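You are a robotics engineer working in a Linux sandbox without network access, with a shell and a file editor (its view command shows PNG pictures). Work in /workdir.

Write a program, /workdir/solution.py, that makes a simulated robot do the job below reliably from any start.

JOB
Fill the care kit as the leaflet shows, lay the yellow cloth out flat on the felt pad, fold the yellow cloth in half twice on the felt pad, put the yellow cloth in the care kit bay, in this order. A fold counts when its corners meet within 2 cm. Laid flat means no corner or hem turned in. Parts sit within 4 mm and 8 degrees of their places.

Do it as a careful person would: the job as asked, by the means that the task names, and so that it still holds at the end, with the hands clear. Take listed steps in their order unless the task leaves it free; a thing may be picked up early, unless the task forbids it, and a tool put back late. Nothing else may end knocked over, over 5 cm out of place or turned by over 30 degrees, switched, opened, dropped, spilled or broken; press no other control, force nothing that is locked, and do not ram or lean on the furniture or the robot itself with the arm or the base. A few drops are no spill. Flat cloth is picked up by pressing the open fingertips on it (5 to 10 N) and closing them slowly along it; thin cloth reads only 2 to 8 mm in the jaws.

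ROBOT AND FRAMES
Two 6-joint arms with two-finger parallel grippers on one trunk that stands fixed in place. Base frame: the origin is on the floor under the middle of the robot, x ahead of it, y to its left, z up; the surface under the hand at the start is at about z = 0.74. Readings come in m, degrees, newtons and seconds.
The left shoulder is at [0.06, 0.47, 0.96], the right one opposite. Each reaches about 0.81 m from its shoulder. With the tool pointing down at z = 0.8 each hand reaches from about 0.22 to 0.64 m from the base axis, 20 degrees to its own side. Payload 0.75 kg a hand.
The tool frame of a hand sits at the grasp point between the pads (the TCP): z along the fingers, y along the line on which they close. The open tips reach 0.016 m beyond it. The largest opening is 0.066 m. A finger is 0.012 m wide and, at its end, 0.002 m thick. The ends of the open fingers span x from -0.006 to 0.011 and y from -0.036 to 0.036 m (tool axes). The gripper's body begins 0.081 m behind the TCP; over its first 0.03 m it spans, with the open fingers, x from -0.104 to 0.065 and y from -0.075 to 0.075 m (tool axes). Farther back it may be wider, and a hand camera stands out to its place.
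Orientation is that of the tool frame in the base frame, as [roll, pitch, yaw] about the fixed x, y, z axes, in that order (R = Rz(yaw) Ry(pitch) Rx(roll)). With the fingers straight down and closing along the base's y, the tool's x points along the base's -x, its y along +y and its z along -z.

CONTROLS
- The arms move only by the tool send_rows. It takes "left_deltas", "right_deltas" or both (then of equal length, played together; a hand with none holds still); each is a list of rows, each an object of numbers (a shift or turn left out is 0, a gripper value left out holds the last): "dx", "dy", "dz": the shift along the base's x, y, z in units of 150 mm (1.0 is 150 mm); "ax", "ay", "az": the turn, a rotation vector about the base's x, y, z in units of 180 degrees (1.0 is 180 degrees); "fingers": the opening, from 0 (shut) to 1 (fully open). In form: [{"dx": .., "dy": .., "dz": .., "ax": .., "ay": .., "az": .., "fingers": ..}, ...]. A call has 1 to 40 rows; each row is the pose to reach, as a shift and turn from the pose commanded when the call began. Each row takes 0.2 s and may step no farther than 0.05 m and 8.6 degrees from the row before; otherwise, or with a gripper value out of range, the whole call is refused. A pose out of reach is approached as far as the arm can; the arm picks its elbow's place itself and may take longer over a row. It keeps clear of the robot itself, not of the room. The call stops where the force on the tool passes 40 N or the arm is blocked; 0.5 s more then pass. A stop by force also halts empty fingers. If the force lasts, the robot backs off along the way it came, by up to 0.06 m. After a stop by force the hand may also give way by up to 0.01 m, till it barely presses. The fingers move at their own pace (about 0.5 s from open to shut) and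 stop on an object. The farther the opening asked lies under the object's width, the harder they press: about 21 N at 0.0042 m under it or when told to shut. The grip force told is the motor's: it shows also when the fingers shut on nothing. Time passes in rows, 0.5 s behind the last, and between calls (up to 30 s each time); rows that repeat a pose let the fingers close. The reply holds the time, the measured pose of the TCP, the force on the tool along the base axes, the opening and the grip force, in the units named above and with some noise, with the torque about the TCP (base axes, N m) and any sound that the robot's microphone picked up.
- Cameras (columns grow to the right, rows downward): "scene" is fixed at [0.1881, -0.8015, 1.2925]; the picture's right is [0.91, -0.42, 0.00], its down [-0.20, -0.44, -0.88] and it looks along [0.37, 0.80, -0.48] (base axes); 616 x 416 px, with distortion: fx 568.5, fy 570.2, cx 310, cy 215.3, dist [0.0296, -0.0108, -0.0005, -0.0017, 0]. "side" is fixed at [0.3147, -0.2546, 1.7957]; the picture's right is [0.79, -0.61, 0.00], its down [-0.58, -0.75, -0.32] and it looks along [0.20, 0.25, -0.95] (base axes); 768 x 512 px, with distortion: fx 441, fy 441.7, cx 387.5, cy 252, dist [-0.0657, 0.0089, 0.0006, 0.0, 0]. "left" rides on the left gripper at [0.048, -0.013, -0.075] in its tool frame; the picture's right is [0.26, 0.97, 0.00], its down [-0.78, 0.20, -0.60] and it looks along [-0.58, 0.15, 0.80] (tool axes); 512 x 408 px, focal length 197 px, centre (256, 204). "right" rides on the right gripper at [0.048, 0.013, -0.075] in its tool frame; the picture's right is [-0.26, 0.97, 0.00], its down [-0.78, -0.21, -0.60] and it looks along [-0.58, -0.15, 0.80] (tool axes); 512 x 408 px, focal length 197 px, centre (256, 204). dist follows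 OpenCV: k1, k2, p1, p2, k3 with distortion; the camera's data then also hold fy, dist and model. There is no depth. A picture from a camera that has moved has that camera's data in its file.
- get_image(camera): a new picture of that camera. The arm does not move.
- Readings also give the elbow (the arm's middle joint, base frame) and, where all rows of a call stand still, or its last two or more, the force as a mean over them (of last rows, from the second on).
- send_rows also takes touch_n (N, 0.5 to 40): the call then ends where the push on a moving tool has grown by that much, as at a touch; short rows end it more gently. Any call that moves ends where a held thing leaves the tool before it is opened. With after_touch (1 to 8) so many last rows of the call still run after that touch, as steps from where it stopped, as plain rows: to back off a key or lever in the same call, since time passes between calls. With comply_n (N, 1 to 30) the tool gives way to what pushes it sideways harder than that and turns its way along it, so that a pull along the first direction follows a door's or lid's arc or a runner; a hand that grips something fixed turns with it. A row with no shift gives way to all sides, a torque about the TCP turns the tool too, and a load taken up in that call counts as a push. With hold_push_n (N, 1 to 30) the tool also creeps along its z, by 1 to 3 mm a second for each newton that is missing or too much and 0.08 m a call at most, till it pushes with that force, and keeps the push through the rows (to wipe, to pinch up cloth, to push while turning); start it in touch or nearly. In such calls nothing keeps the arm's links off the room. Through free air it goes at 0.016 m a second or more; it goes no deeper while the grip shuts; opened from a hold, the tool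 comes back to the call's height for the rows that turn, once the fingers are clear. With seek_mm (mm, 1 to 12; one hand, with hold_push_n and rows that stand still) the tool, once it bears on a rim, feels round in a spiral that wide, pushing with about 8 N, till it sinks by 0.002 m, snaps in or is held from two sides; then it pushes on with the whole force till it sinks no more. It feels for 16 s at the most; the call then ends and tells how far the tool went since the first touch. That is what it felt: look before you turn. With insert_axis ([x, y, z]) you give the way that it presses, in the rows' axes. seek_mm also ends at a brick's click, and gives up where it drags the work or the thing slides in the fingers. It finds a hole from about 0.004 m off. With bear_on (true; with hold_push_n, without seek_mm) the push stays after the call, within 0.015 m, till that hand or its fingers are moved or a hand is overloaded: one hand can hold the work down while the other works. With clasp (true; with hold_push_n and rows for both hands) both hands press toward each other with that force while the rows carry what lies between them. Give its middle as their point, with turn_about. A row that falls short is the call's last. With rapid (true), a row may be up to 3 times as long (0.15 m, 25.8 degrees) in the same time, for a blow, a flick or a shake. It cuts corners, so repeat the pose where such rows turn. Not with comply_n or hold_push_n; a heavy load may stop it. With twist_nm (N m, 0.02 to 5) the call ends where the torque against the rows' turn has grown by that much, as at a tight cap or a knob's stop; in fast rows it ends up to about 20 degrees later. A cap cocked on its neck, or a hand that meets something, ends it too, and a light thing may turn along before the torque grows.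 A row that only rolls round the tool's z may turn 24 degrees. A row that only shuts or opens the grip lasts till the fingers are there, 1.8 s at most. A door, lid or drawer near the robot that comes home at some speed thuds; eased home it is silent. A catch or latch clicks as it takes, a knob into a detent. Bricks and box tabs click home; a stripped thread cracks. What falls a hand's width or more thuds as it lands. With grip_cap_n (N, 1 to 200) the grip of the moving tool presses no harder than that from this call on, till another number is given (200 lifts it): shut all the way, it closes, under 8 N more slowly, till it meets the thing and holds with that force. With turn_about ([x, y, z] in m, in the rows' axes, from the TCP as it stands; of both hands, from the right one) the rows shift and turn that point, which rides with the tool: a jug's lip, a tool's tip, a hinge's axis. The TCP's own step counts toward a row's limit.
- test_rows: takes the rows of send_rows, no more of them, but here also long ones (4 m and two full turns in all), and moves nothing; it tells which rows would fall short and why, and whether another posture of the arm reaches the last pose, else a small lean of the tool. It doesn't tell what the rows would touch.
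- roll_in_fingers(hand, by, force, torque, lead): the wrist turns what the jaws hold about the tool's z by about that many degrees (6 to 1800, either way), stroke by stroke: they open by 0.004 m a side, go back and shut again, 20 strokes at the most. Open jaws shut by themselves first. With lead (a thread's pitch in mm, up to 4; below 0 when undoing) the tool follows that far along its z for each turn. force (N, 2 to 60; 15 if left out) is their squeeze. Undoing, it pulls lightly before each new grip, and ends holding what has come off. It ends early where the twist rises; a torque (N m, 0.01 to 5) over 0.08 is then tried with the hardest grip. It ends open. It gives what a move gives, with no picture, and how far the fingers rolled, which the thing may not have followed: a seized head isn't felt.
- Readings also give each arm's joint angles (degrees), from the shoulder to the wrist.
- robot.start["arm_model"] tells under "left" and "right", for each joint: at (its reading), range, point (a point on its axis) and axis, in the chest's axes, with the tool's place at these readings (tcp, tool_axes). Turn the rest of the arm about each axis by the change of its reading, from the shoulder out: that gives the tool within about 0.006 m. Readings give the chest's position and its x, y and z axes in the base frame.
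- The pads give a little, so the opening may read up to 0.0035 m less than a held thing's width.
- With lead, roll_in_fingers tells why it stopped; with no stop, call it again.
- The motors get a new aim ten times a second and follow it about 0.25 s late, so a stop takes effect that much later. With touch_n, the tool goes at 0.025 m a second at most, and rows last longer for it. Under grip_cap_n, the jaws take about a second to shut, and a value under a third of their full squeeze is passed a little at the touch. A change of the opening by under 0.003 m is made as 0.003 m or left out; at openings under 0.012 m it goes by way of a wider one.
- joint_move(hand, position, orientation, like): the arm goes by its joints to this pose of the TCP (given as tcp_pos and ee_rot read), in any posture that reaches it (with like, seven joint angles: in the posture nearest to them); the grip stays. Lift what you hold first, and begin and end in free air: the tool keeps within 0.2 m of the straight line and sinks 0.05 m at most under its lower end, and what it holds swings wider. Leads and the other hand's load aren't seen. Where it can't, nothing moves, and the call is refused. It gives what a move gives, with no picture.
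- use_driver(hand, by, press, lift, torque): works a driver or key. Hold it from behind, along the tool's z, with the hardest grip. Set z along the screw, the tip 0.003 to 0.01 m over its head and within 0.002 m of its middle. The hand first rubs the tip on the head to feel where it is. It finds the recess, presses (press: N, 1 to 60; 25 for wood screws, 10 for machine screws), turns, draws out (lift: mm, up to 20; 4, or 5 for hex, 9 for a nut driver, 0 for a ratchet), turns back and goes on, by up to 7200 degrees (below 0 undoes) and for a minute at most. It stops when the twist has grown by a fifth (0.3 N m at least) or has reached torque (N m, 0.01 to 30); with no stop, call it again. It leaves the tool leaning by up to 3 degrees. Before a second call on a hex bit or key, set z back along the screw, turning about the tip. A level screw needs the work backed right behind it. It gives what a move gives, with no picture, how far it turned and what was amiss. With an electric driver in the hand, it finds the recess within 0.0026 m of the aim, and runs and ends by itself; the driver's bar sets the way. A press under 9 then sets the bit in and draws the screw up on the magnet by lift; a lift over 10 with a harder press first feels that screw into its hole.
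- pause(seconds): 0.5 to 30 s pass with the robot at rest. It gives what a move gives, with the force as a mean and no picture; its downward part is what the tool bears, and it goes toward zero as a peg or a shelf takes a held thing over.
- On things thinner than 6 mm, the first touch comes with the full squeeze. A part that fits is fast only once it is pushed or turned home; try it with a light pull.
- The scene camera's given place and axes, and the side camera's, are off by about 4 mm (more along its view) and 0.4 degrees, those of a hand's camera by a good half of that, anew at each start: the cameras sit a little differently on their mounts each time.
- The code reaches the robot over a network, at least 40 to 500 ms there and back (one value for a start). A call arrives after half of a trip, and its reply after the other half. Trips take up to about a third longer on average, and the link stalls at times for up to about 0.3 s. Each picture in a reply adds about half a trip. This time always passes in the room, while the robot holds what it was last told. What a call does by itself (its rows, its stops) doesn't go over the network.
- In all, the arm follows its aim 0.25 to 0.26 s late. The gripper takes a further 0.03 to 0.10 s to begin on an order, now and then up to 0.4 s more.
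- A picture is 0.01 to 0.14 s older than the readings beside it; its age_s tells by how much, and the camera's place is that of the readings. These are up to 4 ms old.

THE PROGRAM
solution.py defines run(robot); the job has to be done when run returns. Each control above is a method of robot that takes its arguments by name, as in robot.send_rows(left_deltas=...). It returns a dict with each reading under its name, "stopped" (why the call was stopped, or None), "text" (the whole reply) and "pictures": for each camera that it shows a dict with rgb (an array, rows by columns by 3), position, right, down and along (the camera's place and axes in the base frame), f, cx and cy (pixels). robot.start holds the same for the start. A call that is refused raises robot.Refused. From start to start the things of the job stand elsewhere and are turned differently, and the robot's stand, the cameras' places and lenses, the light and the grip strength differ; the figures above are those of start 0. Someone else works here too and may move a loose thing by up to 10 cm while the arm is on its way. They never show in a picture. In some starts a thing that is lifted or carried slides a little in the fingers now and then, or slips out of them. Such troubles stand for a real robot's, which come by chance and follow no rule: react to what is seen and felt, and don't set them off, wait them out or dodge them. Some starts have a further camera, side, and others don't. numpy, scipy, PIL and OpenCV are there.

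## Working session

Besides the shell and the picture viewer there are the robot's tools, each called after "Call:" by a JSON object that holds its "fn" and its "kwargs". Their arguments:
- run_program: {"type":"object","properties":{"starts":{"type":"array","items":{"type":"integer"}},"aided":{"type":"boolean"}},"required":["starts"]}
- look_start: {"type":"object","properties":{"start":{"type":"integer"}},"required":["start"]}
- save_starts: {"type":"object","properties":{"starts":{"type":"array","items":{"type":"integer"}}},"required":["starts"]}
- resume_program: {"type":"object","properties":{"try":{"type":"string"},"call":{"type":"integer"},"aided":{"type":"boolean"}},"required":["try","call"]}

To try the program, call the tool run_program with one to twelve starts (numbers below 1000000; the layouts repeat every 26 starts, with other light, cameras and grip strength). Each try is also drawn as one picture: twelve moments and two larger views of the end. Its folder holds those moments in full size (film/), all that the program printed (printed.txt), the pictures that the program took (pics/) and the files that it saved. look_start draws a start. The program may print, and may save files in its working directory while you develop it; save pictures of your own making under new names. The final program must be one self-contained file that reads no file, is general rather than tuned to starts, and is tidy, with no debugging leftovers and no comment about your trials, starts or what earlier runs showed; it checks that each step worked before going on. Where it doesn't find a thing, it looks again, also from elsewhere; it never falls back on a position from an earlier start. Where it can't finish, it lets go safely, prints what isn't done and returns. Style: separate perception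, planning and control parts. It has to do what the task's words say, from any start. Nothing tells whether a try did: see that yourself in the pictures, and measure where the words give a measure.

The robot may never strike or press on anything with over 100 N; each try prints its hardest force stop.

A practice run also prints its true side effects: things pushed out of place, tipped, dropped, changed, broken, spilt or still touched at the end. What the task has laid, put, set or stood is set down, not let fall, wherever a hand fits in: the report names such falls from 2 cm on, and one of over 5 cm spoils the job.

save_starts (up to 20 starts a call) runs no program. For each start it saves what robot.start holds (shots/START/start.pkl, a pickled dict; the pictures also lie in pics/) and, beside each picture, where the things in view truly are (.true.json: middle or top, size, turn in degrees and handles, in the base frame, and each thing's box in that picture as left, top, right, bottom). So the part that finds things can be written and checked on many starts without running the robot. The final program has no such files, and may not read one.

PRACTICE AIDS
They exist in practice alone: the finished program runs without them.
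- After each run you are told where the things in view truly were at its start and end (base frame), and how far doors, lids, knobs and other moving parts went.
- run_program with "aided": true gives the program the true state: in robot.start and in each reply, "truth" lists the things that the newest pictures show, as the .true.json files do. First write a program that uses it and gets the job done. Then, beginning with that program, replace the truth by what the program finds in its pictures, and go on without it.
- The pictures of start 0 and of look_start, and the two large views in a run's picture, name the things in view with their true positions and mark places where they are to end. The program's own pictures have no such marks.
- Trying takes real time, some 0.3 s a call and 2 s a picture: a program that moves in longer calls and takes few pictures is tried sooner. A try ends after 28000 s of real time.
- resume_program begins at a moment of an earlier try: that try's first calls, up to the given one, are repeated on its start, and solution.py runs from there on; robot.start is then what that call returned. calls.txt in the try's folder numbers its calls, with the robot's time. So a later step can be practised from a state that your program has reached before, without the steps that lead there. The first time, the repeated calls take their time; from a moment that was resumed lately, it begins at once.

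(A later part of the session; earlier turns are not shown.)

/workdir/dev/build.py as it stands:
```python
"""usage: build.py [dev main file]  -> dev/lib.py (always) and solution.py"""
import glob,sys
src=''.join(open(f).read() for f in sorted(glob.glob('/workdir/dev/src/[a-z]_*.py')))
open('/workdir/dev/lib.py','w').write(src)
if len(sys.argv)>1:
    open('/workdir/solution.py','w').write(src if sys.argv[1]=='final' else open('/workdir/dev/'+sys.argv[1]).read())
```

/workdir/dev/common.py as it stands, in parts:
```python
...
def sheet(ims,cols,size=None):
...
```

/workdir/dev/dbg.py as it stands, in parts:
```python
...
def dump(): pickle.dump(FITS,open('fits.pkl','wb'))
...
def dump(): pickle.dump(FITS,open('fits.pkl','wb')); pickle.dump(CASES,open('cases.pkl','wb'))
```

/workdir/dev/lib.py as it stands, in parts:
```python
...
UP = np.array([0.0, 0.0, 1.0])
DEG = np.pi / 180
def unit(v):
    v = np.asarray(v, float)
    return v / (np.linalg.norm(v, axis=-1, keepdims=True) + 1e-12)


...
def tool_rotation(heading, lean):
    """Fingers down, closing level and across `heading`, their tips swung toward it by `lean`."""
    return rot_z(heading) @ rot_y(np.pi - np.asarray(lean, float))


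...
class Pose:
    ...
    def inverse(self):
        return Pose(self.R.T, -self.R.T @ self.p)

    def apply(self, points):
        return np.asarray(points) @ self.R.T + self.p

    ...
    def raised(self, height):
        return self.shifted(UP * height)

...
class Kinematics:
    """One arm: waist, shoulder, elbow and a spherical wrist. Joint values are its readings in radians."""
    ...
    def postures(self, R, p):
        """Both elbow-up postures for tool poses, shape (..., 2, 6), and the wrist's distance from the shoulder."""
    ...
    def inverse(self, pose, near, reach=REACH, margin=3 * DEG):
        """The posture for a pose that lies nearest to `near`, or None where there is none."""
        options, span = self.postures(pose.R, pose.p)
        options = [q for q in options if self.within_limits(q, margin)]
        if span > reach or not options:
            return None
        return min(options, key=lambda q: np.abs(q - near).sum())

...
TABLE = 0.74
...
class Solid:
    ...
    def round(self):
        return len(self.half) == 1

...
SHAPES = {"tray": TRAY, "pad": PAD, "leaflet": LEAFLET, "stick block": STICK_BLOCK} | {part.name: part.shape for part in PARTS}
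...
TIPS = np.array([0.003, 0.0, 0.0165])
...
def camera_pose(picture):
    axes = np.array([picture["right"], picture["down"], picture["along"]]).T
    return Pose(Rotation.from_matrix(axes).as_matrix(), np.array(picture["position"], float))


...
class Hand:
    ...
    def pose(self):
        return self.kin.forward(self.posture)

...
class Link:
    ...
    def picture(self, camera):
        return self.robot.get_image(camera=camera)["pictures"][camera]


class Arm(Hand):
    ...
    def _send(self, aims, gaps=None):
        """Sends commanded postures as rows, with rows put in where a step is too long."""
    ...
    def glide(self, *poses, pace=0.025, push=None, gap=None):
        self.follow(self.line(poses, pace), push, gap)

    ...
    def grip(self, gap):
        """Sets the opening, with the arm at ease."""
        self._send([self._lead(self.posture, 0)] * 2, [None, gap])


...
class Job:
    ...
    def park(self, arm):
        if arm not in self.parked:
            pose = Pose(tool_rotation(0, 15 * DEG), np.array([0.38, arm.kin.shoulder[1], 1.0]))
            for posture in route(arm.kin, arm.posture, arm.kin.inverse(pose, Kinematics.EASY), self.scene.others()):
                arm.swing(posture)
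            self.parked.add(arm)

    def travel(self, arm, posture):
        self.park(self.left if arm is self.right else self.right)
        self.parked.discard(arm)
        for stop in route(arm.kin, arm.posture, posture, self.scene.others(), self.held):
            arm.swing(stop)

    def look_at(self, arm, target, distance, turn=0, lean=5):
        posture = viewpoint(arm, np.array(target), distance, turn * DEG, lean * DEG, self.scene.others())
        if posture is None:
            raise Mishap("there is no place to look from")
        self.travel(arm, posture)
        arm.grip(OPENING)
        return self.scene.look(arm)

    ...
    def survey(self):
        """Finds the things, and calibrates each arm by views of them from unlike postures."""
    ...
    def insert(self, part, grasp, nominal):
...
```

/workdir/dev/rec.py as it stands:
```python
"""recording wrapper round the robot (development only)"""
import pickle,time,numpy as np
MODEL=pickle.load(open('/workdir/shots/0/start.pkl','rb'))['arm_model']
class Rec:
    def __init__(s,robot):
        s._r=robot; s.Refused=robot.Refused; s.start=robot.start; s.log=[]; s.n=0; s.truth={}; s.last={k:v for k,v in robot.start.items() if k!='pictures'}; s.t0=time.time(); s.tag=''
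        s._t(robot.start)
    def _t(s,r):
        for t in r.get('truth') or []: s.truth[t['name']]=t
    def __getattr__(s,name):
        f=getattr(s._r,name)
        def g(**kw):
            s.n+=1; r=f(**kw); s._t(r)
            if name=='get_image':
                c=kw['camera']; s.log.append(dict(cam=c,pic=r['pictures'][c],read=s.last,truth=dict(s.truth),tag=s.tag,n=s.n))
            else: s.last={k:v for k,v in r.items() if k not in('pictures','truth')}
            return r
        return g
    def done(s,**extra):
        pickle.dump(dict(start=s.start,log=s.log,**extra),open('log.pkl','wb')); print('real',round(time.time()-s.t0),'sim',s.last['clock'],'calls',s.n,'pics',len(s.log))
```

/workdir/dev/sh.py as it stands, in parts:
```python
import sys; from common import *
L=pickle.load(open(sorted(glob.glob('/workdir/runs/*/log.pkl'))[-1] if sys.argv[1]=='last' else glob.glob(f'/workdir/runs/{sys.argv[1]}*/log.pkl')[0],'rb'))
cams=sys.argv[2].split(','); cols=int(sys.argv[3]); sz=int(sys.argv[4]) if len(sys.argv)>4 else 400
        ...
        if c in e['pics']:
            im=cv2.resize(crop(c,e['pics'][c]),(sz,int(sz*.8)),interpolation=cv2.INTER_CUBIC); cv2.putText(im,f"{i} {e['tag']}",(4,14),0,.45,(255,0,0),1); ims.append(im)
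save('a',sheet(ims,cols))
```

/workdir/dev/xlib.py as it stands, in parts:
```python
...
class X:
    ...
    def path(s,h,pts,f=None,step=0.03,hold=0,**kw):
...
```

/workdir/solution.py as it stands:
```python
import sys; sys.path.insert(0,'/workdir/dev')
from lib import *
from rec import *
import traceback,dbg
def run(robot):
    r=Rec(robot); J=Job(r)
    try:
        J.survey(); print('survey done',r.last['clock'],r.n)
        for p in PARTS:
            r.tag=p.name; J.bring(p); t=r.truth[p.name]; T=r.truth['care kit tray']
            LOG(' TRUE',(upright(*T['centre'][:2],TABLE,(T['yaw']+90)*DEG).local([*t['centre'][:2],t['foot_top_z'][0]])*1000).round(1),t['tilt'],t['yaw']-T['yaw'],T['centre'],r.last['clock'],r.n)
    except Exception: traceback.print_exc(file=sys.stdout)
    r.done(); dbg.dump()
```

```bash
cd /workdir; cat > dev/ck.py <<'E'
"""checkpoints of a Job for resume_program (development only)"""
import pickle,glob,lib
def _ids():
    d={'shape:'+n:s for n,s in lib.SHAPES.items()}; d.update({'part:'+p.name:p for p in lib.PARTS}); return d
def save(job,rec,tag=''):
    back={id(v):k for k,v in _ids().items()}; back[id(rec)]='robot'
    rec.pause(seconds=0.5)
    class P(pickle.Pickler):
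        def persistent_id(s,o): return back.get(id(o))
    keep=job.link.readings; job.link.readings=None
    P(open(f'ck_{rec.n}.pkl','wb')).dump((job,rec.n,rec.truth)); job.link.readings=keep
    print('checkpoint',tag,'call',rec.n)
def load(rec,run,n):
    ids=_ids(); ids['robot']=rec
    class U(pickle.Unpickler):
        def persistent_load(s,k): return ids[k]
    job,rec.n,truth=U(open(f'/workdir/runs/{run}/ck_{n}.pkl','rb')).load(); rec.truth=truth|rec.truth
    job.link.readings=rec.start; return job
E
cat > dev/m_c0.py <<'E'
import sys; sys.path.insert(0,'/workdir/dev')
from lib import *
from rec import *
import traceback,ck
def run(robot):
    r=Rec(robot); J=Job(r)
    try:
        J.survey(); J.park(J.right); ck.save(J,r,'surveyed')
        print(J.scene.things['pad'].pose.p,J.scene.things['pad'].pose.yaw/DEG, J.left.offsets/DEG)
    except Exception: traceback.print_exc(file=sys.stdout)
    r.done()
E
python dev/build.py m_c0.py
```

```text
(no output)
```

Call:
{"fn": "run_program", "kwargs": {"starts": [0], "aided": true}}

```text
start 0: the program ran to its end; ended at 60 s after 46 calls; force stops 0; side effects: none; picture: runs/024_start0/film.png
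truly, at the start (base frame, m): care kit tray middle [0.501, -0.112, 0.753], turned -95.0 degrees; small oil bottle middle [0.746, -0.207, 0.783], turned -114.0 degrees; beeswax tin middle [0.707, -0.355, 0.752], turned -89.0 degrees; round wax dauber middle [0.672, -0.287, 0.776], turned -94.0 degrees; cork rubbing block middle [0.628, -0.389, 0.756], turned -110.0 degrees; cream filler stick middle [0.456, -0.35, 0.774], turned -77.0 degrees; orange filler stick middle [0.485, -0.291, 0.774], turned -77.0 degrees; red filler stick middle [0.496, -0.34, 0.774], turned -77.0 degrees; black filler stick middle [0.444, -0.301, 0.774], turned -77.0 degrees; yellow cloth middle [0.54, 0.24, 0.763], its own corners [[0.505, 0.229, 0.744], [0.56, 0.159, 0.744], [0.48, 0.21, 0.769], [0.612, 0.332, 0.748]], 20% lying open; felt pad top [0.555, 0.215, 0.743], turned -90.0 degrees; care kit bay top [0.448, -0.107, 0.746], turned -95.0 degrees; wax stick block middle [0.47, -0.32, 0.749], turned -77.0 degrees
truly, at the end (base frame, m): care kit tray middle [0.501, -0.112, 0.753], turned -95.0 degrees; small oil bottle middle [0.746, -0.207, 0.783], turned -114.0 degrees; beeswax tin middle [0.707, -0.355, 0.752], turned -89.0 degrees; round wax dauber middle [0.672, -0.287, 0.776], turned -94.0 degrees; cork rubbing block middle [0.628, -0.389, 0.756], turned -110.0 degrees; cream filler stick middle [0.456, -0.35, 0.774], turned -77.0 degrees; orange filler stick middle [0.485, -0.291, 0.774], turned -77.0 degrees; red filler stick middle [0.496, -0.34, 0.774], turned -77.0 degrees; black filler stick middle [0.444, -0.301, 0.774], turned -77.0 degrees; yellow cloth middle [0.54, 0.24, 0.763], its own corners [[0.505, 0.229, 0.744], [0.56, 0.159, 0.744], [0.48, 0.21,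 0.769], [0.612, 0.332, 0.748]], 20% lying open; felt pad top [0.555, 0.215, 0.743], turned -90.0 degrees; care kit bay top [0.448, -0.107, 0.746], turned -95.0 degrees; wax stick block middle [0.47, -0.32, 0.749], turned -77.0 degrees
checkpoint surveyed call 46
[0.55104837 0.21841365 0.74      ] -0.17445797642227162 [ 1.99109132  0.23253477 -0.01697513 -5.85686047  0.962205    3.1379523 ]
real 74 sim 60.1 calls 46 pics 15
```

```bash
cd /workdir; cat > dev/cx.py <<'E'
"""cloth experiment helpers (development only)"""
import sys; sys.path.insert(0,'/workdir/dev')
from lib import *
from rec import *
import traceback,ck
PT=TABLE+0.003
class C:
    def __init__(s,robot,run,n):
        s.r=Rec(robot); s.J=ck.load(s.r,run,n); s.a=s.J.left; s.ims=[]
    def truth(s,tag=''):
        t=s.r.truth.get('yellow cloth')
        if t: print(tag,(np.array(t['own_corners'])*1000).round().astype(int).tolist(),'top',t['top_z'],'open',t['lies_open'])
        return t
    def snap(s,tag='',cams=('side',)):
        s.r.tag=tag
        for c in cams: s.J.link.picture(c)
        return s.truth(tag)
    def rot(s,p,psi=None,least=0,reach=.585):
        d=np.array(p[:2])-s.a.kin.shoulder[:2]
        psi=np.arctan2(d[1],d[0]) if psi is None else psi*DEG
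        for th in range(least,95,2):
            R=tool_rotation(psi,th*DEG)
            if s.a.kin.postures(R,np.array(p)-R@TIPS)[1]<reach: return R
        print('no reach',p); return R
    def pose(s,p,psi=None,least=0):
        R=s.rot(p,psi,least); return Pose(R,np.array(p,float)-R@TIPS)
    def tip(s): return s.a.pose.apply(TIPS)
    def away(s):
        s.a.glide(s.a.pose.raised(.06),pace=.03); s.J.parked.discard(s.a); s.J.park(s.a)
    def pinch(s,xy,psi=None,least=0,gap=.04,depth=.012,z=PT,rows=8):
        a=s.a; P=s.pose([*xy,z],psi,least)
        a.grip(gap); s.J.travel(a,a.kin.inverse(P.raised(.07),Kinematics.EASY,reach=.604))
        a.glide(P.raised(.015),P.raised(.002),pace=.02)
        a.glide(P,pace=.01,push=-UP*depth*500)
        z0=s.tip()[2]
        a._send([a.aim]*(rows+1),list(np.linspace(gap,0,rows+1)[1:])+[0])
        print('pinch',np.round(xy,3),'tip',s.tip().round(4),'z0',round(z0,4),'gap',a.gap)
    def carry(s,pts,psi=None,least=0,pace=.02):
        s.a.glide(*[s.pose(p,psi,least) for p in pts],pace=pace)
    def release(s,gap=.03): s.a.grip(gap)
def main(body,run,n):
    def run_(robot):
        c=C(robot,run,n)
        try: body(c)
        except Exception: traceback.print_exc(file=sys.stdout)
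        c.r.done()
    return run_
E
cat > dev/m_c1.py <<'E'
import sys; sys.path.insert(0,'/workdir/dev')
from cx import *
def body(c):
    for v in ((.2,0,0),(.2,60,10),(.2,-70,10),(.2,0,40)):
        c.J.look_at(c.a,[.55,.24,.76],*v)
    c.J.park(c.a); c.snap('x',('side','scene'))
run=main(body,'024_start0',46)
E
python dev/build.py m_c1.py
cat > dev/sl.py <<'E'
"""sheet of the pictures of a run: sl.py run cams cols size [from] [to]"""
import sys; from common import *
d=sorted(glob.glob('/workdir/runs/*/log.pkl'))[-1] if sys.argv[1]=='last' else glob.glob(f'/workdir/runs/{sys.argv[1]}*/log.pkl')[0]
L=pickle.load(open(d,'rb'))['log']
cams=sys.argv[2].split(','); cols=int(sys.argv[3]); sz=int(sys.argv[4]) if len(sys.argv)>4 else 400
def crop(c,p,e):
    if c in('left','right'): return p['rgb']
    pad=e['truth'].get('felt pad',{}).get('top',[.555,.215])
    R=np.array([p['right'],p['down'],p['along']]); q=R@(np.array([pad[0]-.02,pad[1],.76 if c=='side' else .85])-p['position']); u=q[:2]/q[2]*p['f']+[p['cx'],p['cy']]; w=.3*p['f']/q[2]
    return cv2.getRectSubPix(p['rgb'],(int(2*w),int(1.6*w)),tuple(map(float,u)))
ims=[]
for i,e in enumerate(L):
    if e['cam'] in cams:
        im=cv2.resize(crop(e['cam'],e['pic'],e),(sz,int(sz*.8)),interpolation=cv2.INTER_CUBIC); cv2.putText(im,f"{i} {e['tag']}",(4,14),0,.45,(255,0,0),1); ims.append(im)
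a=int(sys.argv[5]) if len(sys.argv)>5 else 0; b=int(sys.argv[6]) if len(sys.argv)>6 else None
save('a',sheet(ims[a:b],cols)); print(d,len(ims))
E
```

```text
(no output)
```

Call:
{"fn": "resume_program", "kwargs": {"try": "024_start0", "call": 46, "aided": true}}

```text
start 0: the program ran to its end; ended at 75 s after 15 calls; force stops 0; side effects: none; picture: runs/025_start0/film.png
truly, at the start (base frame, m): care kit tray middle [0.501, -0.112, 0.753], turned -95.0 degrees; small oil bottle middle [0.746, -0.207, 0.783], turned -114.0 degrees; beeswax tin middle [0.707, -0.355, 0.752], turned -89.0 degrees; round wax dauber middle [0.672, -0.287, 0.776], turned -94.0 degrees; cork rubbing block middle [0.628, -0.389, 0.756], turned -110.0 degrees; cream filler stick middle [0.456, -0.35, 0.774], turned -77.0 degrees; orange filler stick middle [0.485, -0.291, 0.774], turned -77.0 degrees; red filler stick middle [0.496, -0.34, 0.774], turned -77.0 degrees; black filler stick middle [0.444, -0.301, 0.774], turned -77.0 degrees; yellow cloth middle [0.54, 0.24, 0.763], its own corners [[0.505, 0.229, 0.744], [0.56, 0.159, 0.744], [0.48, 0.21, 0.769], [0.612, 0.332, 0.748]], 20% lying open; felt pad top [0.555, 0.215, 0.743], turned -90.0 degrees; care kit bay top [0.448, -0.107, 0.746], turned -95.0 degrees; wax stick block middle [0.47, -0.32, 0.749], turned -77.0 degrees
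truly, at the end (base frame, m): care kit tray middle [0.501, -0.112, 0.753], turned -95.0 degrees; small oil bottle middle [0.746, -0.207, 0.783], turned -114.0 degrees; beeswax tin middle [0.707, -0.355, 0.752], turned -89.0 degrees; round wax dauber middle [0.672, -0.287, 0.776], turned -94.0 degrees; cork rubbing block middle [0.628, -0.389, 0.756], turned -110.0 degrees; cream filler stick middle [0.456, -0.35, 0.774], turned -77.0 degrees; orange filler stick middle [0.485, -0.291, 0.774], turned -77.0 degrees; red filler stick middle [0.496, -0.34, 0.774], turned -77.0 degrees; black filler stick middle [0.444, -0.301, 0.774], turned -77.0 degrees; yellow cloth middle [0.54, 0.24, 0.763], its own corners [[0.505, 0.229, 0.744], [0.56, 0.159, 0.744], [0.48, 0.21, 0.769], [0.612, 0.332, 0.748]], 20% lying open; felt pad top [0.555, 0.215, 0.743], turned -90.0 degrees; care kit bay top [0.448, -0.107, 0.746], turned -95.0 degrees; wax stick block middle [0.47, -0.32, 0.749], turned -77.0 degrees
x [[505, 229, 744], [560, 159, 744], [480, 210, 769], [612, 332, 748]] top 0.796 open 0.2
real 15 sim 74.8 calls 61 pics 6
```

```bash
cd /workdir/dev; python sl.py last left 2 640
```

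```text
/workdir/runs/025_start0/log.pkl 4
```

View /workdir/view/a.png

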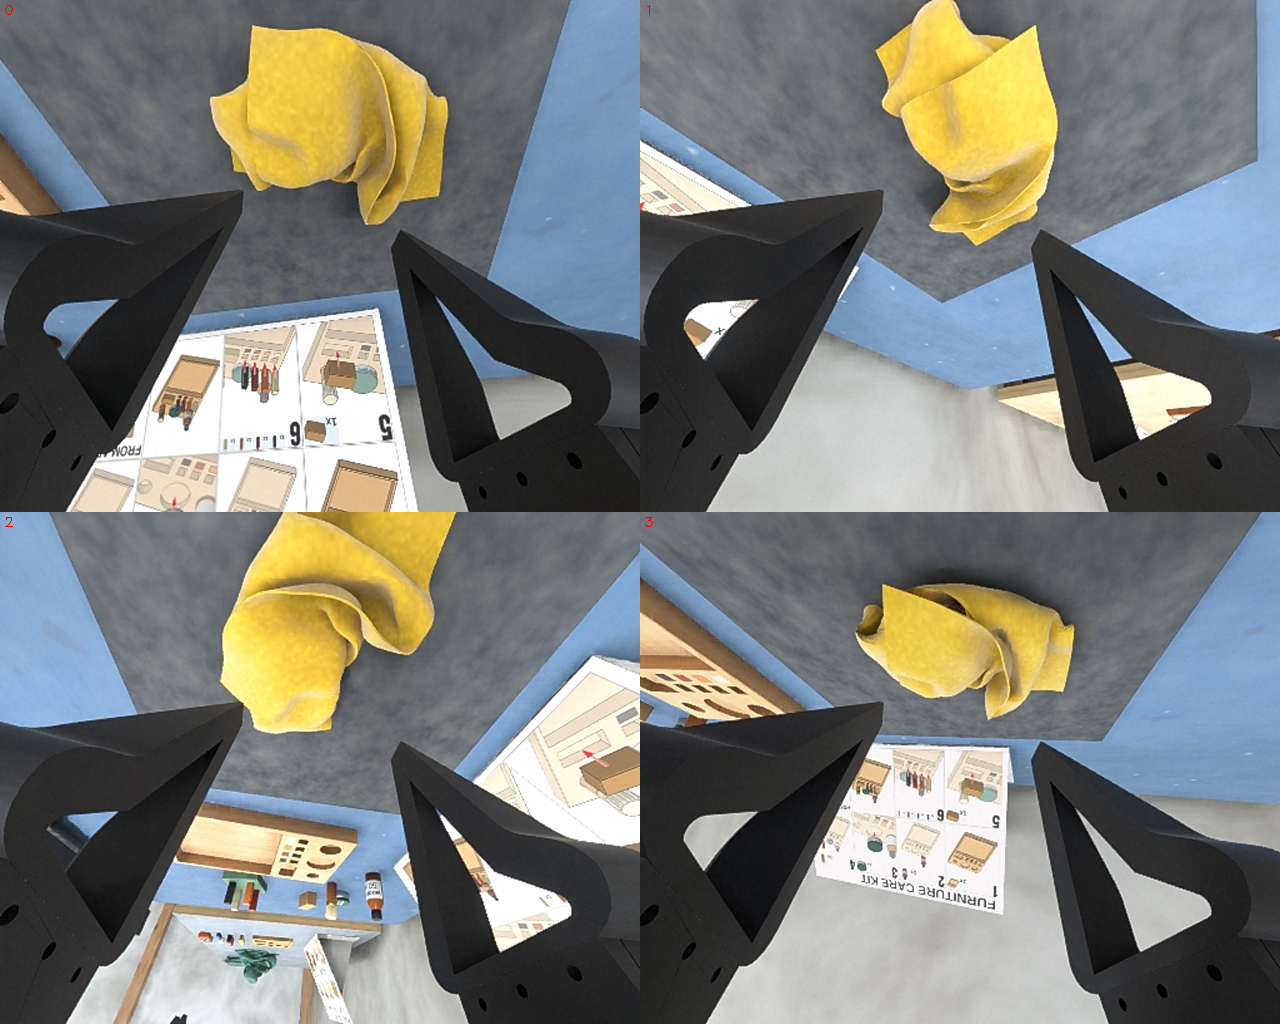

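```bash
cd /workdir; cat > dev/m_c1.py <<'E'
import sys; sys.path.insert(0,'/workdir/dev')
from cx import *
def body(c):
    c.pinch([.597,.325],gap=.035)
    c.carry([[.597,.325,.85]]); c.snap('up',('side','scene','left'))
    c.carry([[.6,.25,1.0],[.62,.15,1.13]],least=40,pace=.03); c.snap('hang',('side','scene','left')); print(c.a.gap)
    c.carry([[.62,.15,1.09],[.55,.22,.98]],least=40); c.snap('half',('side','scene','left'))
    c.carry([[.48,.29,.87]],least=20); c.snap('half',('side','scene','left'))
    c.carry([[.42,.35,.765]],least=0); c.snap('down',('side','scene','left'))
    c.release(); c.away(); c.snap('end',('side','scene','left'))
run=main(body,'024_start0',46)
E
python dev/build.py m_c1.py
```

```text
(no output)
```

Call:
{"fn": "resume_program", "kwargs": {"try": "024_start0", "call": 46, "aided": true}}

```text
start 0: the program ran to its end; ended at 91 s after 31 calls; force stops 0; side effects: none; picture: runs/026_start0/film.png
truly, at the start (base frame, m): care kit tray middle [0.501, -0.112, 0.753], turned -95.0 degrees; small oil bottle middle [0.746, -0.207, 0.783], turned -114.0 degrees; beeswax tin middle [0.707, -0.355, 0.752], turned -89.0 degrees; round wax dauber middle [0.672, -0.287, 0.776], turned -94.0 degrees; cork rubbing block middle [0.628, -0.389, 0.756], turned -110.0 degrees; cream filler stick middle [0.456, -0.35, 0.774], turned -77.0 degrees; orange filler stick middle [0.485, -0.291, 0.774], turned -77.0 degrees; red filler stick middle [0.496, -0.34, 0.774], turned -77.0 degrees; black filler stick middle [0.444, -0.301, 0.774], turned -77.0 degrees; yellow cloth middle [0.54, 0.24, 0.763], its own corners [[0.505, 0.229, 0.744], [0.56, 0.159, 0.744], [0.48, 0.21, 0.769], [0.612, 0.332, 0.748]], 20%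 lying open; felt pad top [0.555, 0.215, 0.743], turned -90.0 degrees; care kit bay top [0.448, -0.107, 0.746], turned -95.0 degrees; wax stick block middle [0.47, -0.32, 0.749], turned -77.0 degrees
truly, at the end (base frame, m): care kit tray middle [0.501, -0.112, 0.753], turned -95.0 degrees; small oil bottle middle [0.746, -0.207, 0.783], turned -114.0 degrees; beeswax tin middle [0.707, -0.355, 0.752], turned -89.0 degrees; round wax dauber middle [0.672, -0.287, 0.776], turned -94.0 degrees; cork rubbing block middle [0.628, -0.389, 0.756], turned -110.0 degrees; cream filler stick middle [0.456, -0.35, 0.774], turned -77.0 degrees; orange filler stick middle [0.485, -0.291, 0.774], turned -77.0 degrees; red filler stick middle [0.496, -0.34, 0.774], turned -77.0 degrees; black filler stick middle [0.444, -0.301, 0.774], turned -77.0 degrees; yellow cloth middle [0.533, 0.236, 0.754], its own corners [[0.516, 0.254, 0.744], [0.632, 0.148, 0.75], [0.539, 0.151, 0.76], [0.407, 0.339, 0.774]], 43% lying open; felt pad top [0.555, 0.215, 0.743], turned -90.0 degrees; care kit bay top [0.448, -0.107, 0.746], turned -95.0 degrees; wax stick block middle [0.47, -0.32, 0.749], turned -77.0 degrees
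pinch [0.597 0.325] tip [0.5984 0.3221 0.7422] z0 0.7424 gap 0.0016
up [[506, 232, 744], [552, 157, 744], [482, 238, 763], [610, 321, 864]] top 0.865 open 0.19
hang [[592, 210, 892], [656, 167, 766], [612, 89, 890], [620, 146, 1148]] top 1.148 open 0.13
0.0016
half [[512, 248, 744], [632, 148, 749], [558, 140, 744], [554, 216, 994]] top 0.994 open 0.2
half [[517, 252, 744], [632, 148, 750], [546, 147, 746], [487, 287, 885]] top 0.885 open 0.34
down [[516, 254, 744], [632, 148, 750], [539, 152, 761], [432, 344, 778]] top 0.778 open 0.42
end [[516, 254, 744], [632, 148, 750], [539, 151, 760], [407, 339, 774]] top 0.777 open 0.43
real 84 sim 90.5 calls 77 pics 18
```

```bash
cd /workdir/dev; python sl.py last side,scene,left 6 270
```

```text
/workdir/runs/026_start0/log.pkl 18
```

View /workdir/view/a.png

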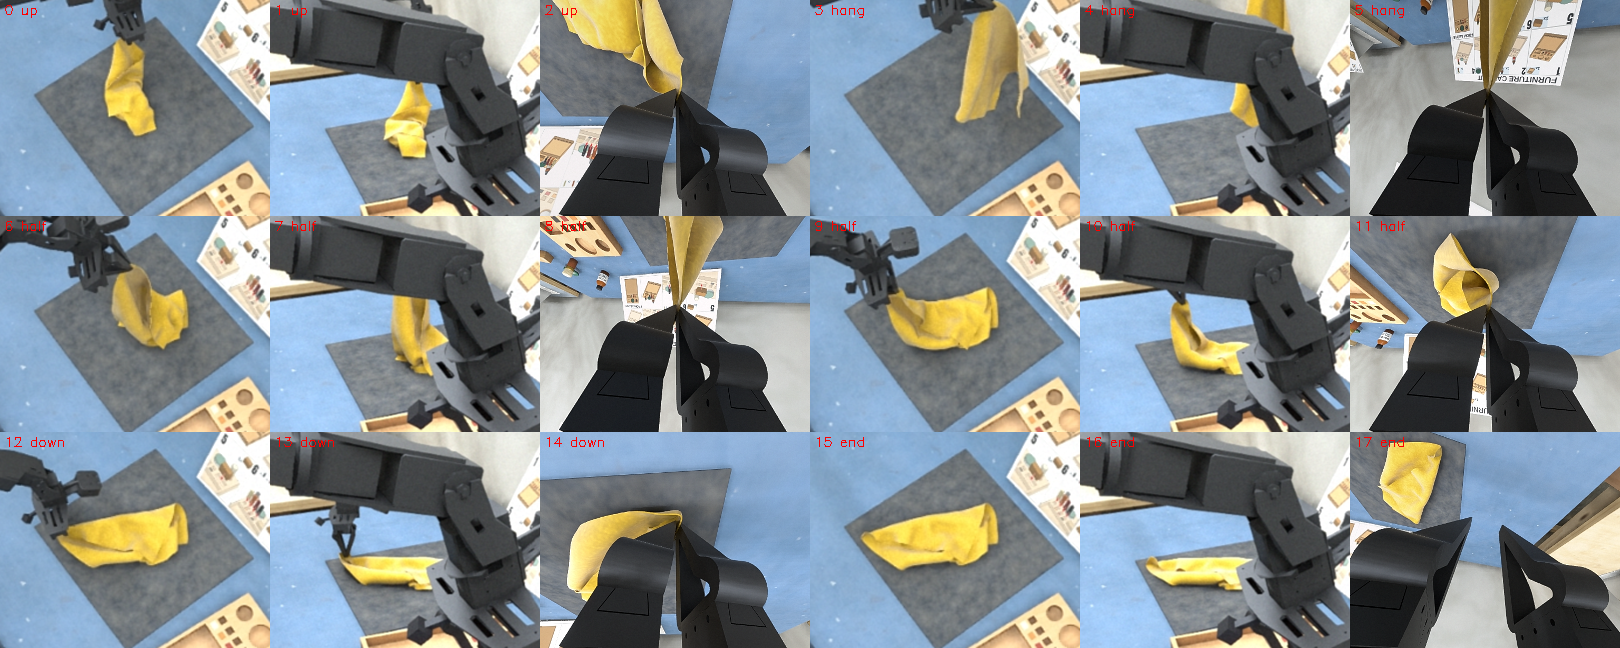

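```bash
cd /workdir; head -3 runs/026_start0/calls.txt; tail -2 runs/026_start0/calls.txt; python - <<'E'
import re
s=open('/workdir/dev/cx.py').read()
s=s.replace("        c.r.done()","        ck.save(c.J,c.r); c.r.done()")
s=s.replace("    def release(s","""    def corners(s): return np.array(s.r.truth['yellow cloth']['own_corners'])+[-.004,.003,0]
    def release(s""")
open('/workdir/dev/cx.py','w').write(s)
E
cat > dev/m_c1.py <<'E'
import sys; sys.path.insert(0,'/workdir/dev')
from cx import *
def body(c):
    # pinch the raised corner from above, hang, and lay down the other way round
    c.pinch([.597,.325],gap=.035)
    c.carry([[.597,.325,.85]])
    c.carry([[.55,.3,1.0],[.45,.33,1.15]],least=30,pace=.03); c.snap('hang',('side',))
    c.carry([[.42,.36,1.12],[.44,.33,1.09]],least=30); c.snap('touch',('side',))
    c.carry([[.53,.24,.99]],least=20); c.snap('half',('side',))
    c.carry([[.60,.17,.87]],least=20); c.snap('half',('side',))
    c.carry([[.68,.09,.765]],least=0); c.snap('down',('side',))
    c.release(); c.away(); c.snap('end',('side',)); c.J.look_at(c.a,[.55,.22,.75],.3,0,10)
run=main(body,'024_start0',46)
E
python dev/build.py m_c1.py
```

```text
1 1.9 s joint_move
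2 3.3 s joint_move
3 4.3 s send_rows
76 90.6 s get_image
77 90.7 s get_image
```

Call:
{"fn": "resume_program", "kwargs": {"try": "024_start0", "call": 46, "aided": true}}

```text
start 0: the program ran to its end; ended at 101 s after 24 calls; force stops 0; side effects: none; picture: runs/027_start0/film.png
truly, at the start (base frame, m): care kit tray middle [0.501, -0.112, 0.753], turned -95.0 degrees; small oil bottle middle [0.746, -0.207, 0.783], turned -114.0 degrees; beeswax tin middle [0.707, -0.355, 0.752], turned -89.0 degrees; round wax dauber middle [0.672, -0.287, 0.776], turned -94.0 degrees; cork rubbing block middle [0.628, -0.389, 0.756], turned -110.0 degrees; cream filler stick middle [0.456, -0.35, 0.774], turned -77.0 degrees; orange filler stick middle [0.485, -0.291, 0.774], turned -77.0 degrees; red filler stick middle [0.496, -0.34, 0.774], turned -77.0 degrees; black filler stick middle [0.444, -0.301, 0.774], turned -77.0 degrees; yellow cloth middle [0.54, 0.24, 0.763], its own corners [[0.505, 0.229, 0.744], [0.56, 0.159, 0.744], [0.48, 0.21, 0.769], [0.612, 0.332, 0.748]], 20% lying open; felt pad top [0.555, 0.215, 0.743], turned -90.0 degrees; care kit bay top [0.448, -0.107, 0.746], turned -95.0 degrees; wax stick block middle [0.47, -0.32, 0.749], turned -77.0 degrees
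truly, at the end (base frame, m): care kit tray middle [0.501, -0.112, 0.753], turned -95.0 degrees; small oil bottle middle [0.746, -0.207, 0.783], turned -114.0 degrees; beeswax tin middle [0.707, -0.355, 0.752], turned -89.0 degrees; round wax dauber middle [0.672, -0.287, 0.776], turned -94.0 degrees; cork rubbing block middle [0.628, -0.389, 0.756], turned -110.0 degrees; cream filler stick middle [0.456, -0.35, 0.774], turned -77.0 degrees; orange filler stick middle [0.485, -0.291, 0.774], turned -77.0 degrees; red filler stick middle [0.496, -0.34, 0.774], turned -77.0 degrees; black filler stick middle [0.444, -0.301, 0.774], turned -77.0 degrees; yellow cloth middle [0.563, 0.217, 0.751], its own corners [[0.505, 0.259, 0.755], [0.422, 0.334, 0.744], [0.564, 0.214, 0.744], [0.704, 0.09, 0.766]], 59% lying open; felt pad top [0.555, 0.215, 0.743], turned -90.0 degrees; care kit bay top [0.448, -0.107, 0.746], turned -95.0 degrees; wax stick block middle [0.47, -0.32, 0.749], turned -77.0 degrees; leaflet middle [0.859, 0.066, 0.873], turned -88.0 degrees
pinch [0.597 0.325] tip [0.5983 0.3217 0.7422] z0 0.7423 gap 0.002
hang [[431, 381, 917], [475, 296, 787], [458, 281, 899], [455, 322, 1165]] top 1.165 open 0.13
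touch [[401, 394, 861], [411, 333, 744], [476, 267, 842], [444, 323, 1106]] top 1.106 open 0.14
half [[492, 320, 777], [411, 332, 744], [561, 220, 744], [537, 235, 1005]] top 1.005 open 0.21
half [[505, 308, 770], [411, 332, 744], [569, 220, 744], [608, 164, 885]] top 0.885 open 0.36
down [[505, 259, 755], [422, 334, 744], [564, 214, 744], [685, 91, 781]] top 0.781 open 0.58
end [[505, 259, 755], [422, 334, 744], [564, 214, 744], [704, 90, 766]] top 0.772 open 0.59
checkpoint  call 70
real 86 sim 100.8 calls 70 pics 7
```

```bash
cd /workdir/dev; python sl.py last side,scene,left 4 360
```

```text
/workdir/runs/027_start0/log.pkl 7
```

View /workdir/view/a.png

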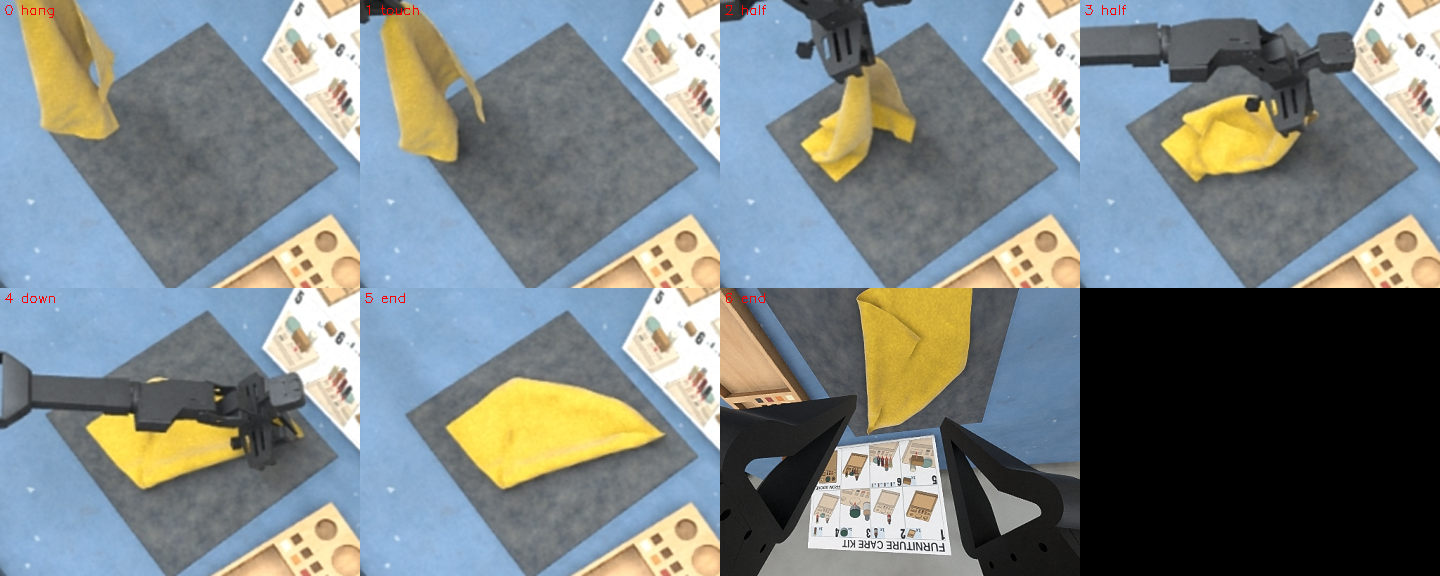

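```bash
cd /workdir; cat > dev/m_c1.py <<'E'
import sys; sys.path.insert(0,'/workdir/dev')
from cx import *
def body(c):
    c.J.look_at(c.a,[.52,.24,.745],.25,0,10)
    K=c.corners(); A,B=K[3],K[1]; mid=(A+B)/2; u=unit((A-B)*[1,1,0]); n=np.cross(u,UP)
    goal=mid+n*.19; print('goal',goal)
    p=K[0]+n*.02
    c.pinch(p[:2],gap=.03,depth=.006)
    c.carry([[*p[:2],.78]],pace=.01); c.snap('up',('side','left'))
    g=goal-n*.02
    c.carry([[*(.7*p+.3*g)[:2],.82],[*(.3*p+.7*g)[:2],.82],[*g[:2],.765]]); c.snap('over',('side',))
    c.release(); c.away(); c.snap('end',('side',)); c.J.look_at(c.a,[.52,.24,.745],.3,0,10)
run=main(body,'027_start0',70)
E
python dev/build.py m_c1.py
```

```text
(no output)
```

Call:
{"fn": "resume_program", "kwargs": {"try": "027_start0", "call": 70, "aided": true}}

```text
start 0: the program ran to its end; ended at 127 s after 21 calls; force stops 0; side effects: none; picture: runs/028_start0/film.png
truly, at the start (base frame, m): care kit tray middle [0.501, -0.112, 0.753], turned -95.0 degrees; small oil bottle middle [0.746, -0.207, 0.783], turned -114.0 degrees; beeswax tin middle [0.707, -0.355, 0.752], turned -89.0 degrees; round wax dauber middle [0.672, -0.287, 0.776], turned -94.0 degrees; cork rubbing block middle [0.628, -0.389, 0.756], turned -110.0 degrees; cream filler stick middle [0.456, -0.35, 0.774], turned -77.0 degrees; orange filler stick middle [0.485, -0.291, 0.774], turned -77.0 degrees; red filler stick middle [0.496, -0.34, 0.774], turned -77.0 degrees; black filler stick middle [0.444, -0.301, 0.774], turned -77.0 degrees; yellow cloth middle [0.54, 0.24, 0.763], its own corners [[0.505, 0.229, 0.744], [0.56, 0.159, 0.744], [0.48, 0.21, 0.769], [0.612, 0.332, 0.748]], 20% lying open; felt pad top [0.555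, 0.215, 0.743], turned -90.0 degrees; care kit bay top [0.448, -0.107, 0.746], turned -95.0 degrees; wax stick block middle [0.47, -0.32, 0.749], turned -77.0 degrees
truly, at the end (base frame, m): care kit tray middle [0.501, -0.112, 0.753], turned -95.0 degrees; small oil bottle middle [0.746, -0.207, 0.783], turned -114.0 degrees; beeswax tin middle [0.707, -0.355, 0.752], turned -89.0 degrees; round wax dauber middle [0.672, -0.287, 0.776], turned -94.0 degrees; cork rubbing block middle [0.628, -0.389, 0.756], turned -110.0 degrees; cream filler stick middle [0.456, -0.35, 0.774], turned -77.0 degrees; orange filler stick middle [0.485, -0.291, 0.774], turned -77.0 degrees; red filler stick middle [0.496, -0.34, 0.774], turned -77.0 degrees; black filler stick middle [0.444, -0.301, 0.774], turned -77.0 degrees; yellow cloth middle [0.563, 0.217, 0.75], its own corners [[0.502, 0.26, 0.752], [0.422, 0.334, 0.744], [0.564, 0.214, 0.744], [0.704, 0.09, 0.766]], 59% lying open; felt pad top [0.555, 0.215, 0.743], turned -90.0 degrees; care kit bay top [0.448, -0.107, 0.746], turned -95.0 degrees; wax stick block middle [0.47, -0.32, 0.749], turned -77.0 degrees; leaflet middle [0.859, 0.066, 0.873], turned -88.0 degrees
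goal [0.43467962 0.07131825 0.755     ]
pinch [0.488 0.247] tip [0.4885 0.2459 0.7448] z0 0.7446 gap 0.0
up [[502, 260, 752], [422, 334, 744], [564, 214, 744], [704, 90, 766]] top 0.772 open 0.59
over [[502, 260, 752], [422, 334, 744], [564, 214, 744], [704, 90, 766]] top 0.772 open 0.59
end [[502, 260, 752], [422, 334, 744], [564, 214, 744], [704, 90, 766]] top 0.772 open 0.59
checkpoint  call 91
real 30 sim 127.2 calls 91 pics 6
```

```bash
cd /workdir/dev; python sl.py last side,scene,left 3 480
```

```text
/workdir/runs/028_start0/log.pkl 6
```

View /workdir/view/a.png

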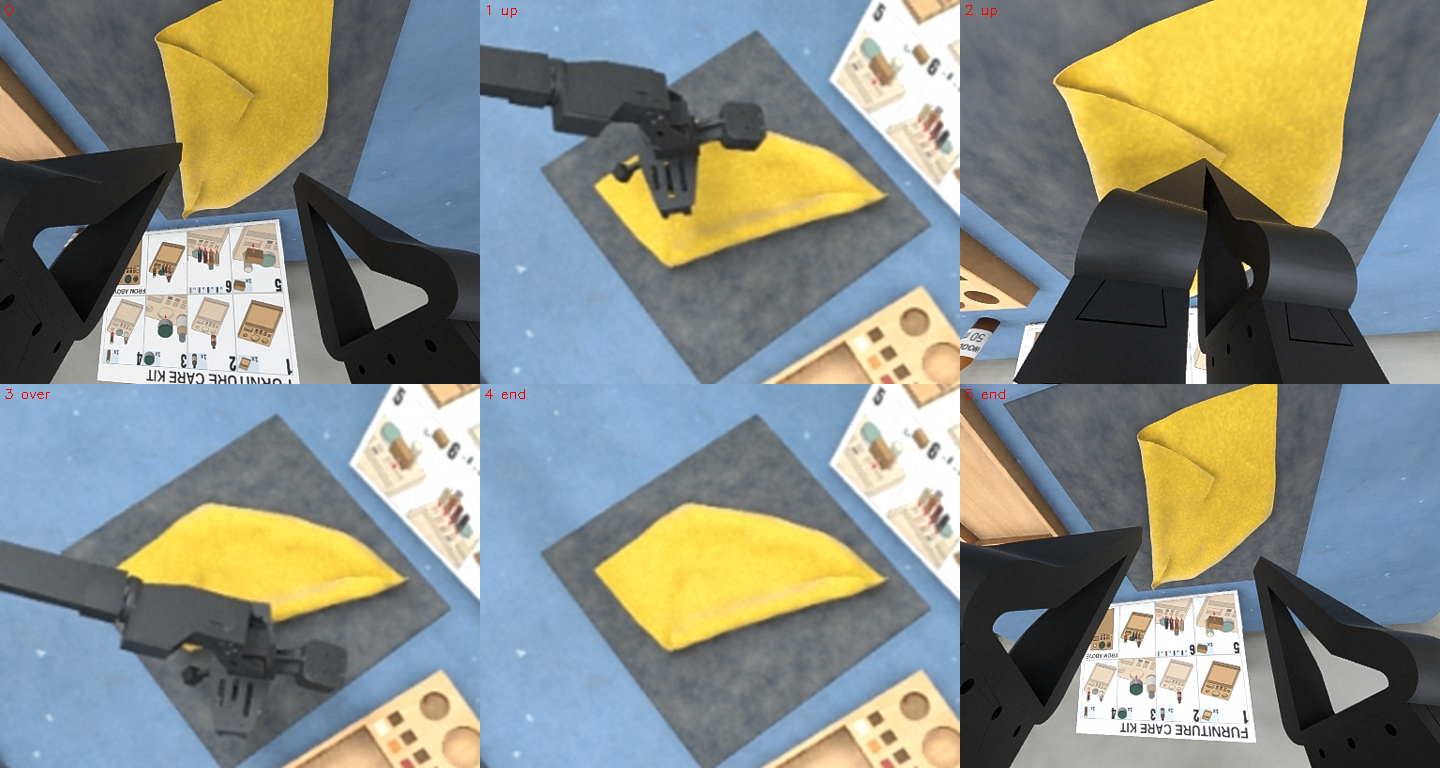

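```bash
cd /workdir; cat > dev/m_c1.py <<'E'
import sys; sys.path.insert(0,'/workdir/dev')
from cx import *
def body(c):
    c.snap('s'); K=c.corners(); A,B=K[3],K[1]; mid=(A+B)/2; u=unit((A-B)*[1,1,0]); n=np.cross(u,UP)
    spots={'B':B+u*.04,'flap':K[0]+n*.035+u*.01}
    for name in spots:
        for gap,depth in ((.02,.014),(.03,.006),(.03,.012),(.045,.006),(.045,.012),(.045,.02),(.06,.012)):
            p=spots[name]; a=c.a; P=c.pose([*p[:2],PT])
            if (gap,depth)==(.02,.014): a.grip(gap); c.J.travel(a,a.kin.inverse(P.raised(.07),Kinematics.EASY,reach=.604))
            a.glide(P.raised(.02),gap=gap); a.glide(P.raised(.002),pace=.02)
            a.glide(P,pace=.01,push=-UP*depth*500); z0=c.tip()[2]
            a._send([a.aim]*9,list(np.linspace(gap,0,9)[1:])+[0]); g=a.gap; z1=c.tip()[2]
            a.glide(P.raised(.015),pace=.01); g2=a.gap
            if g2>0: c.snap('',('left',))
            a.glide(P.raised(.003),pace=.01); a.grip(gap)
            print(name,gap,depth*500,'z',round(z0-PT,4),round(z1-PT,4),'gap',g,g2,'roll',round(a.pose.R[2,1]/DEG,2))
    c.away(); c.snap('end')
run=main(body,'027_start0',70)
E
python dev/build.py m_c1.py
```

```text
(no output)
```

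Call:
{"fn": "resume_program", "kwargs": {"try": "027_start0", "call": 70, "aided": true}}

```text
start 0: the program ran to its end; ended at 136 s after 23 calls; force stops 0; side effects: ck cloth is still touched; picture: runs/029_start0/film.png
truly, at the start (base frame, m): care kit tray middle [0.501, -0.112, 0.753], turned -95.0 degrees; small oil bottle middle [0.746, -0.207, 0.783], turned -114.0 degrees; beeswax tin middle [0.707, -0.355, 0.752], turned -89.0 degrees; round wax dauber middle [0.672, -0.287, 0.776], turned -94.0 degrees; cork rubbing block middle [0.628, -0.389, 0.756], turned -110.0 degrees; cream filler stick middle [0.456, -0.35, 0.774], turned -77.0 degrees; orange filler stick middle [0.485, -0.291, 0.774], turned -77.0 degrees; red filler stick middle [0.496, -0.34, 0.774], turned -77.0 degrees; black filler stick middle [0.444, -0.301, 0.774], turned -77.0 degrees; yellow cloth middle [0.54, 0.24, 0.763], its own corners [[0.505, 0.229, 0.744], [0.56, 0.159, 0.744], [0.48, 0.21, 0.769], [0.612, 0.332, 0.748]], 20% lying open; felt pad top [0.555, 0.215, 0.743], turned -90.0 degrees; care kit bay top [0.448, -0.107, 0.746], turned -95.0 degrees; wax stick block middle [0.47, -0.32, 0.749], turned -77.0 degrees
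truly, at the end (base frame, m): care kit tray middle [0.501, -0.112, 0.753], turned -95.0 degrees; small oil bottle middle [0.746, -0.207, 0.783], turned -114.0 degrees; beeswax tin middle [0.707, -0.355, 0.752], turned -89.0 degrees; round wax dauber middle [0.672, -0.287, 0.776], turned -94.0 degrees; cork rubbing block middle [0.628, -0.389, 0.756], turned -110.0 degrees; cream filler stick middle [0.456, -0.35, 0.774], turned -77.0 degrees; orange filler stick middle [0.485, -0.291, 0.774], turned -77.0 degrees; red filler stick middle [0.496, -0.34, 0.774], turned -77.0 degrees; black filler stick middle [0.444, -0.301, 0.774], turned -77.0 degrees; yellow cloth middle [0.555, 0.224, 0.751], its own corners [[0.498, 0.27, 0.755], [0.434, 0.331, 0.768], [0.563, 0.214, 0.744], [0.688, 0.091, 0.766]], 57% lying open; felt pad top [0.555, 0.215, 0.743], turned -90.0 degrees; care kit bay top [0.448, -0.107, 0.746], turned -95.0 degrees; wax stick block middle [0.47, -0.32, 0.749], turned -77.0 degrees
s [[505, 259, 755], [422, 334, 744], [564, 214, 744], [704, 90, 766]] top 0.772 open 0.59
B 0.02 7.0 z 0.0007 0.0007 gap 0.0016 0.0 roll -0.07
 [[500, 268, 755], [422, 323, 764], [563, 214, 744], [691, 91, 766]] top 0.776 open 0.56
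B 0.03 3.0 z 0.0008 0.0009 gap 0.002 0.002 roll -0.01
Traceback (most recent call last):
  File "/workdir/dev/cx.py", line 45, in run_
    try: body(c)
         ~~~~^^^
  File "solution.py", line 12, in body
    a._send([a.aim]*9,list(np.linspace(gap,0,9)[1:])+[0]); g=a.gap; z1=c.tip()[2]
    ~~~~~~~^^^^^^^^^^^^^^^^^^^^^^^^^^^^^^^^^^^^^^^^^^^^^^
  File "/workdir/dev/lib.py", line 1321, in _send
    raise Interrupted(stopped)
lib.Interrupted: stopped in row 4 (left hand): the held thing left the tool; the commanded pose is now the measured one
checkpoint  call 93
real 72 sim 136.1 calls 93 pics 2
```

```bash
cd /workdir/dev; python sl.py last side,scene,left 4 380
```

```text
/workdir/runs/029_start0/log.pkl 2
```

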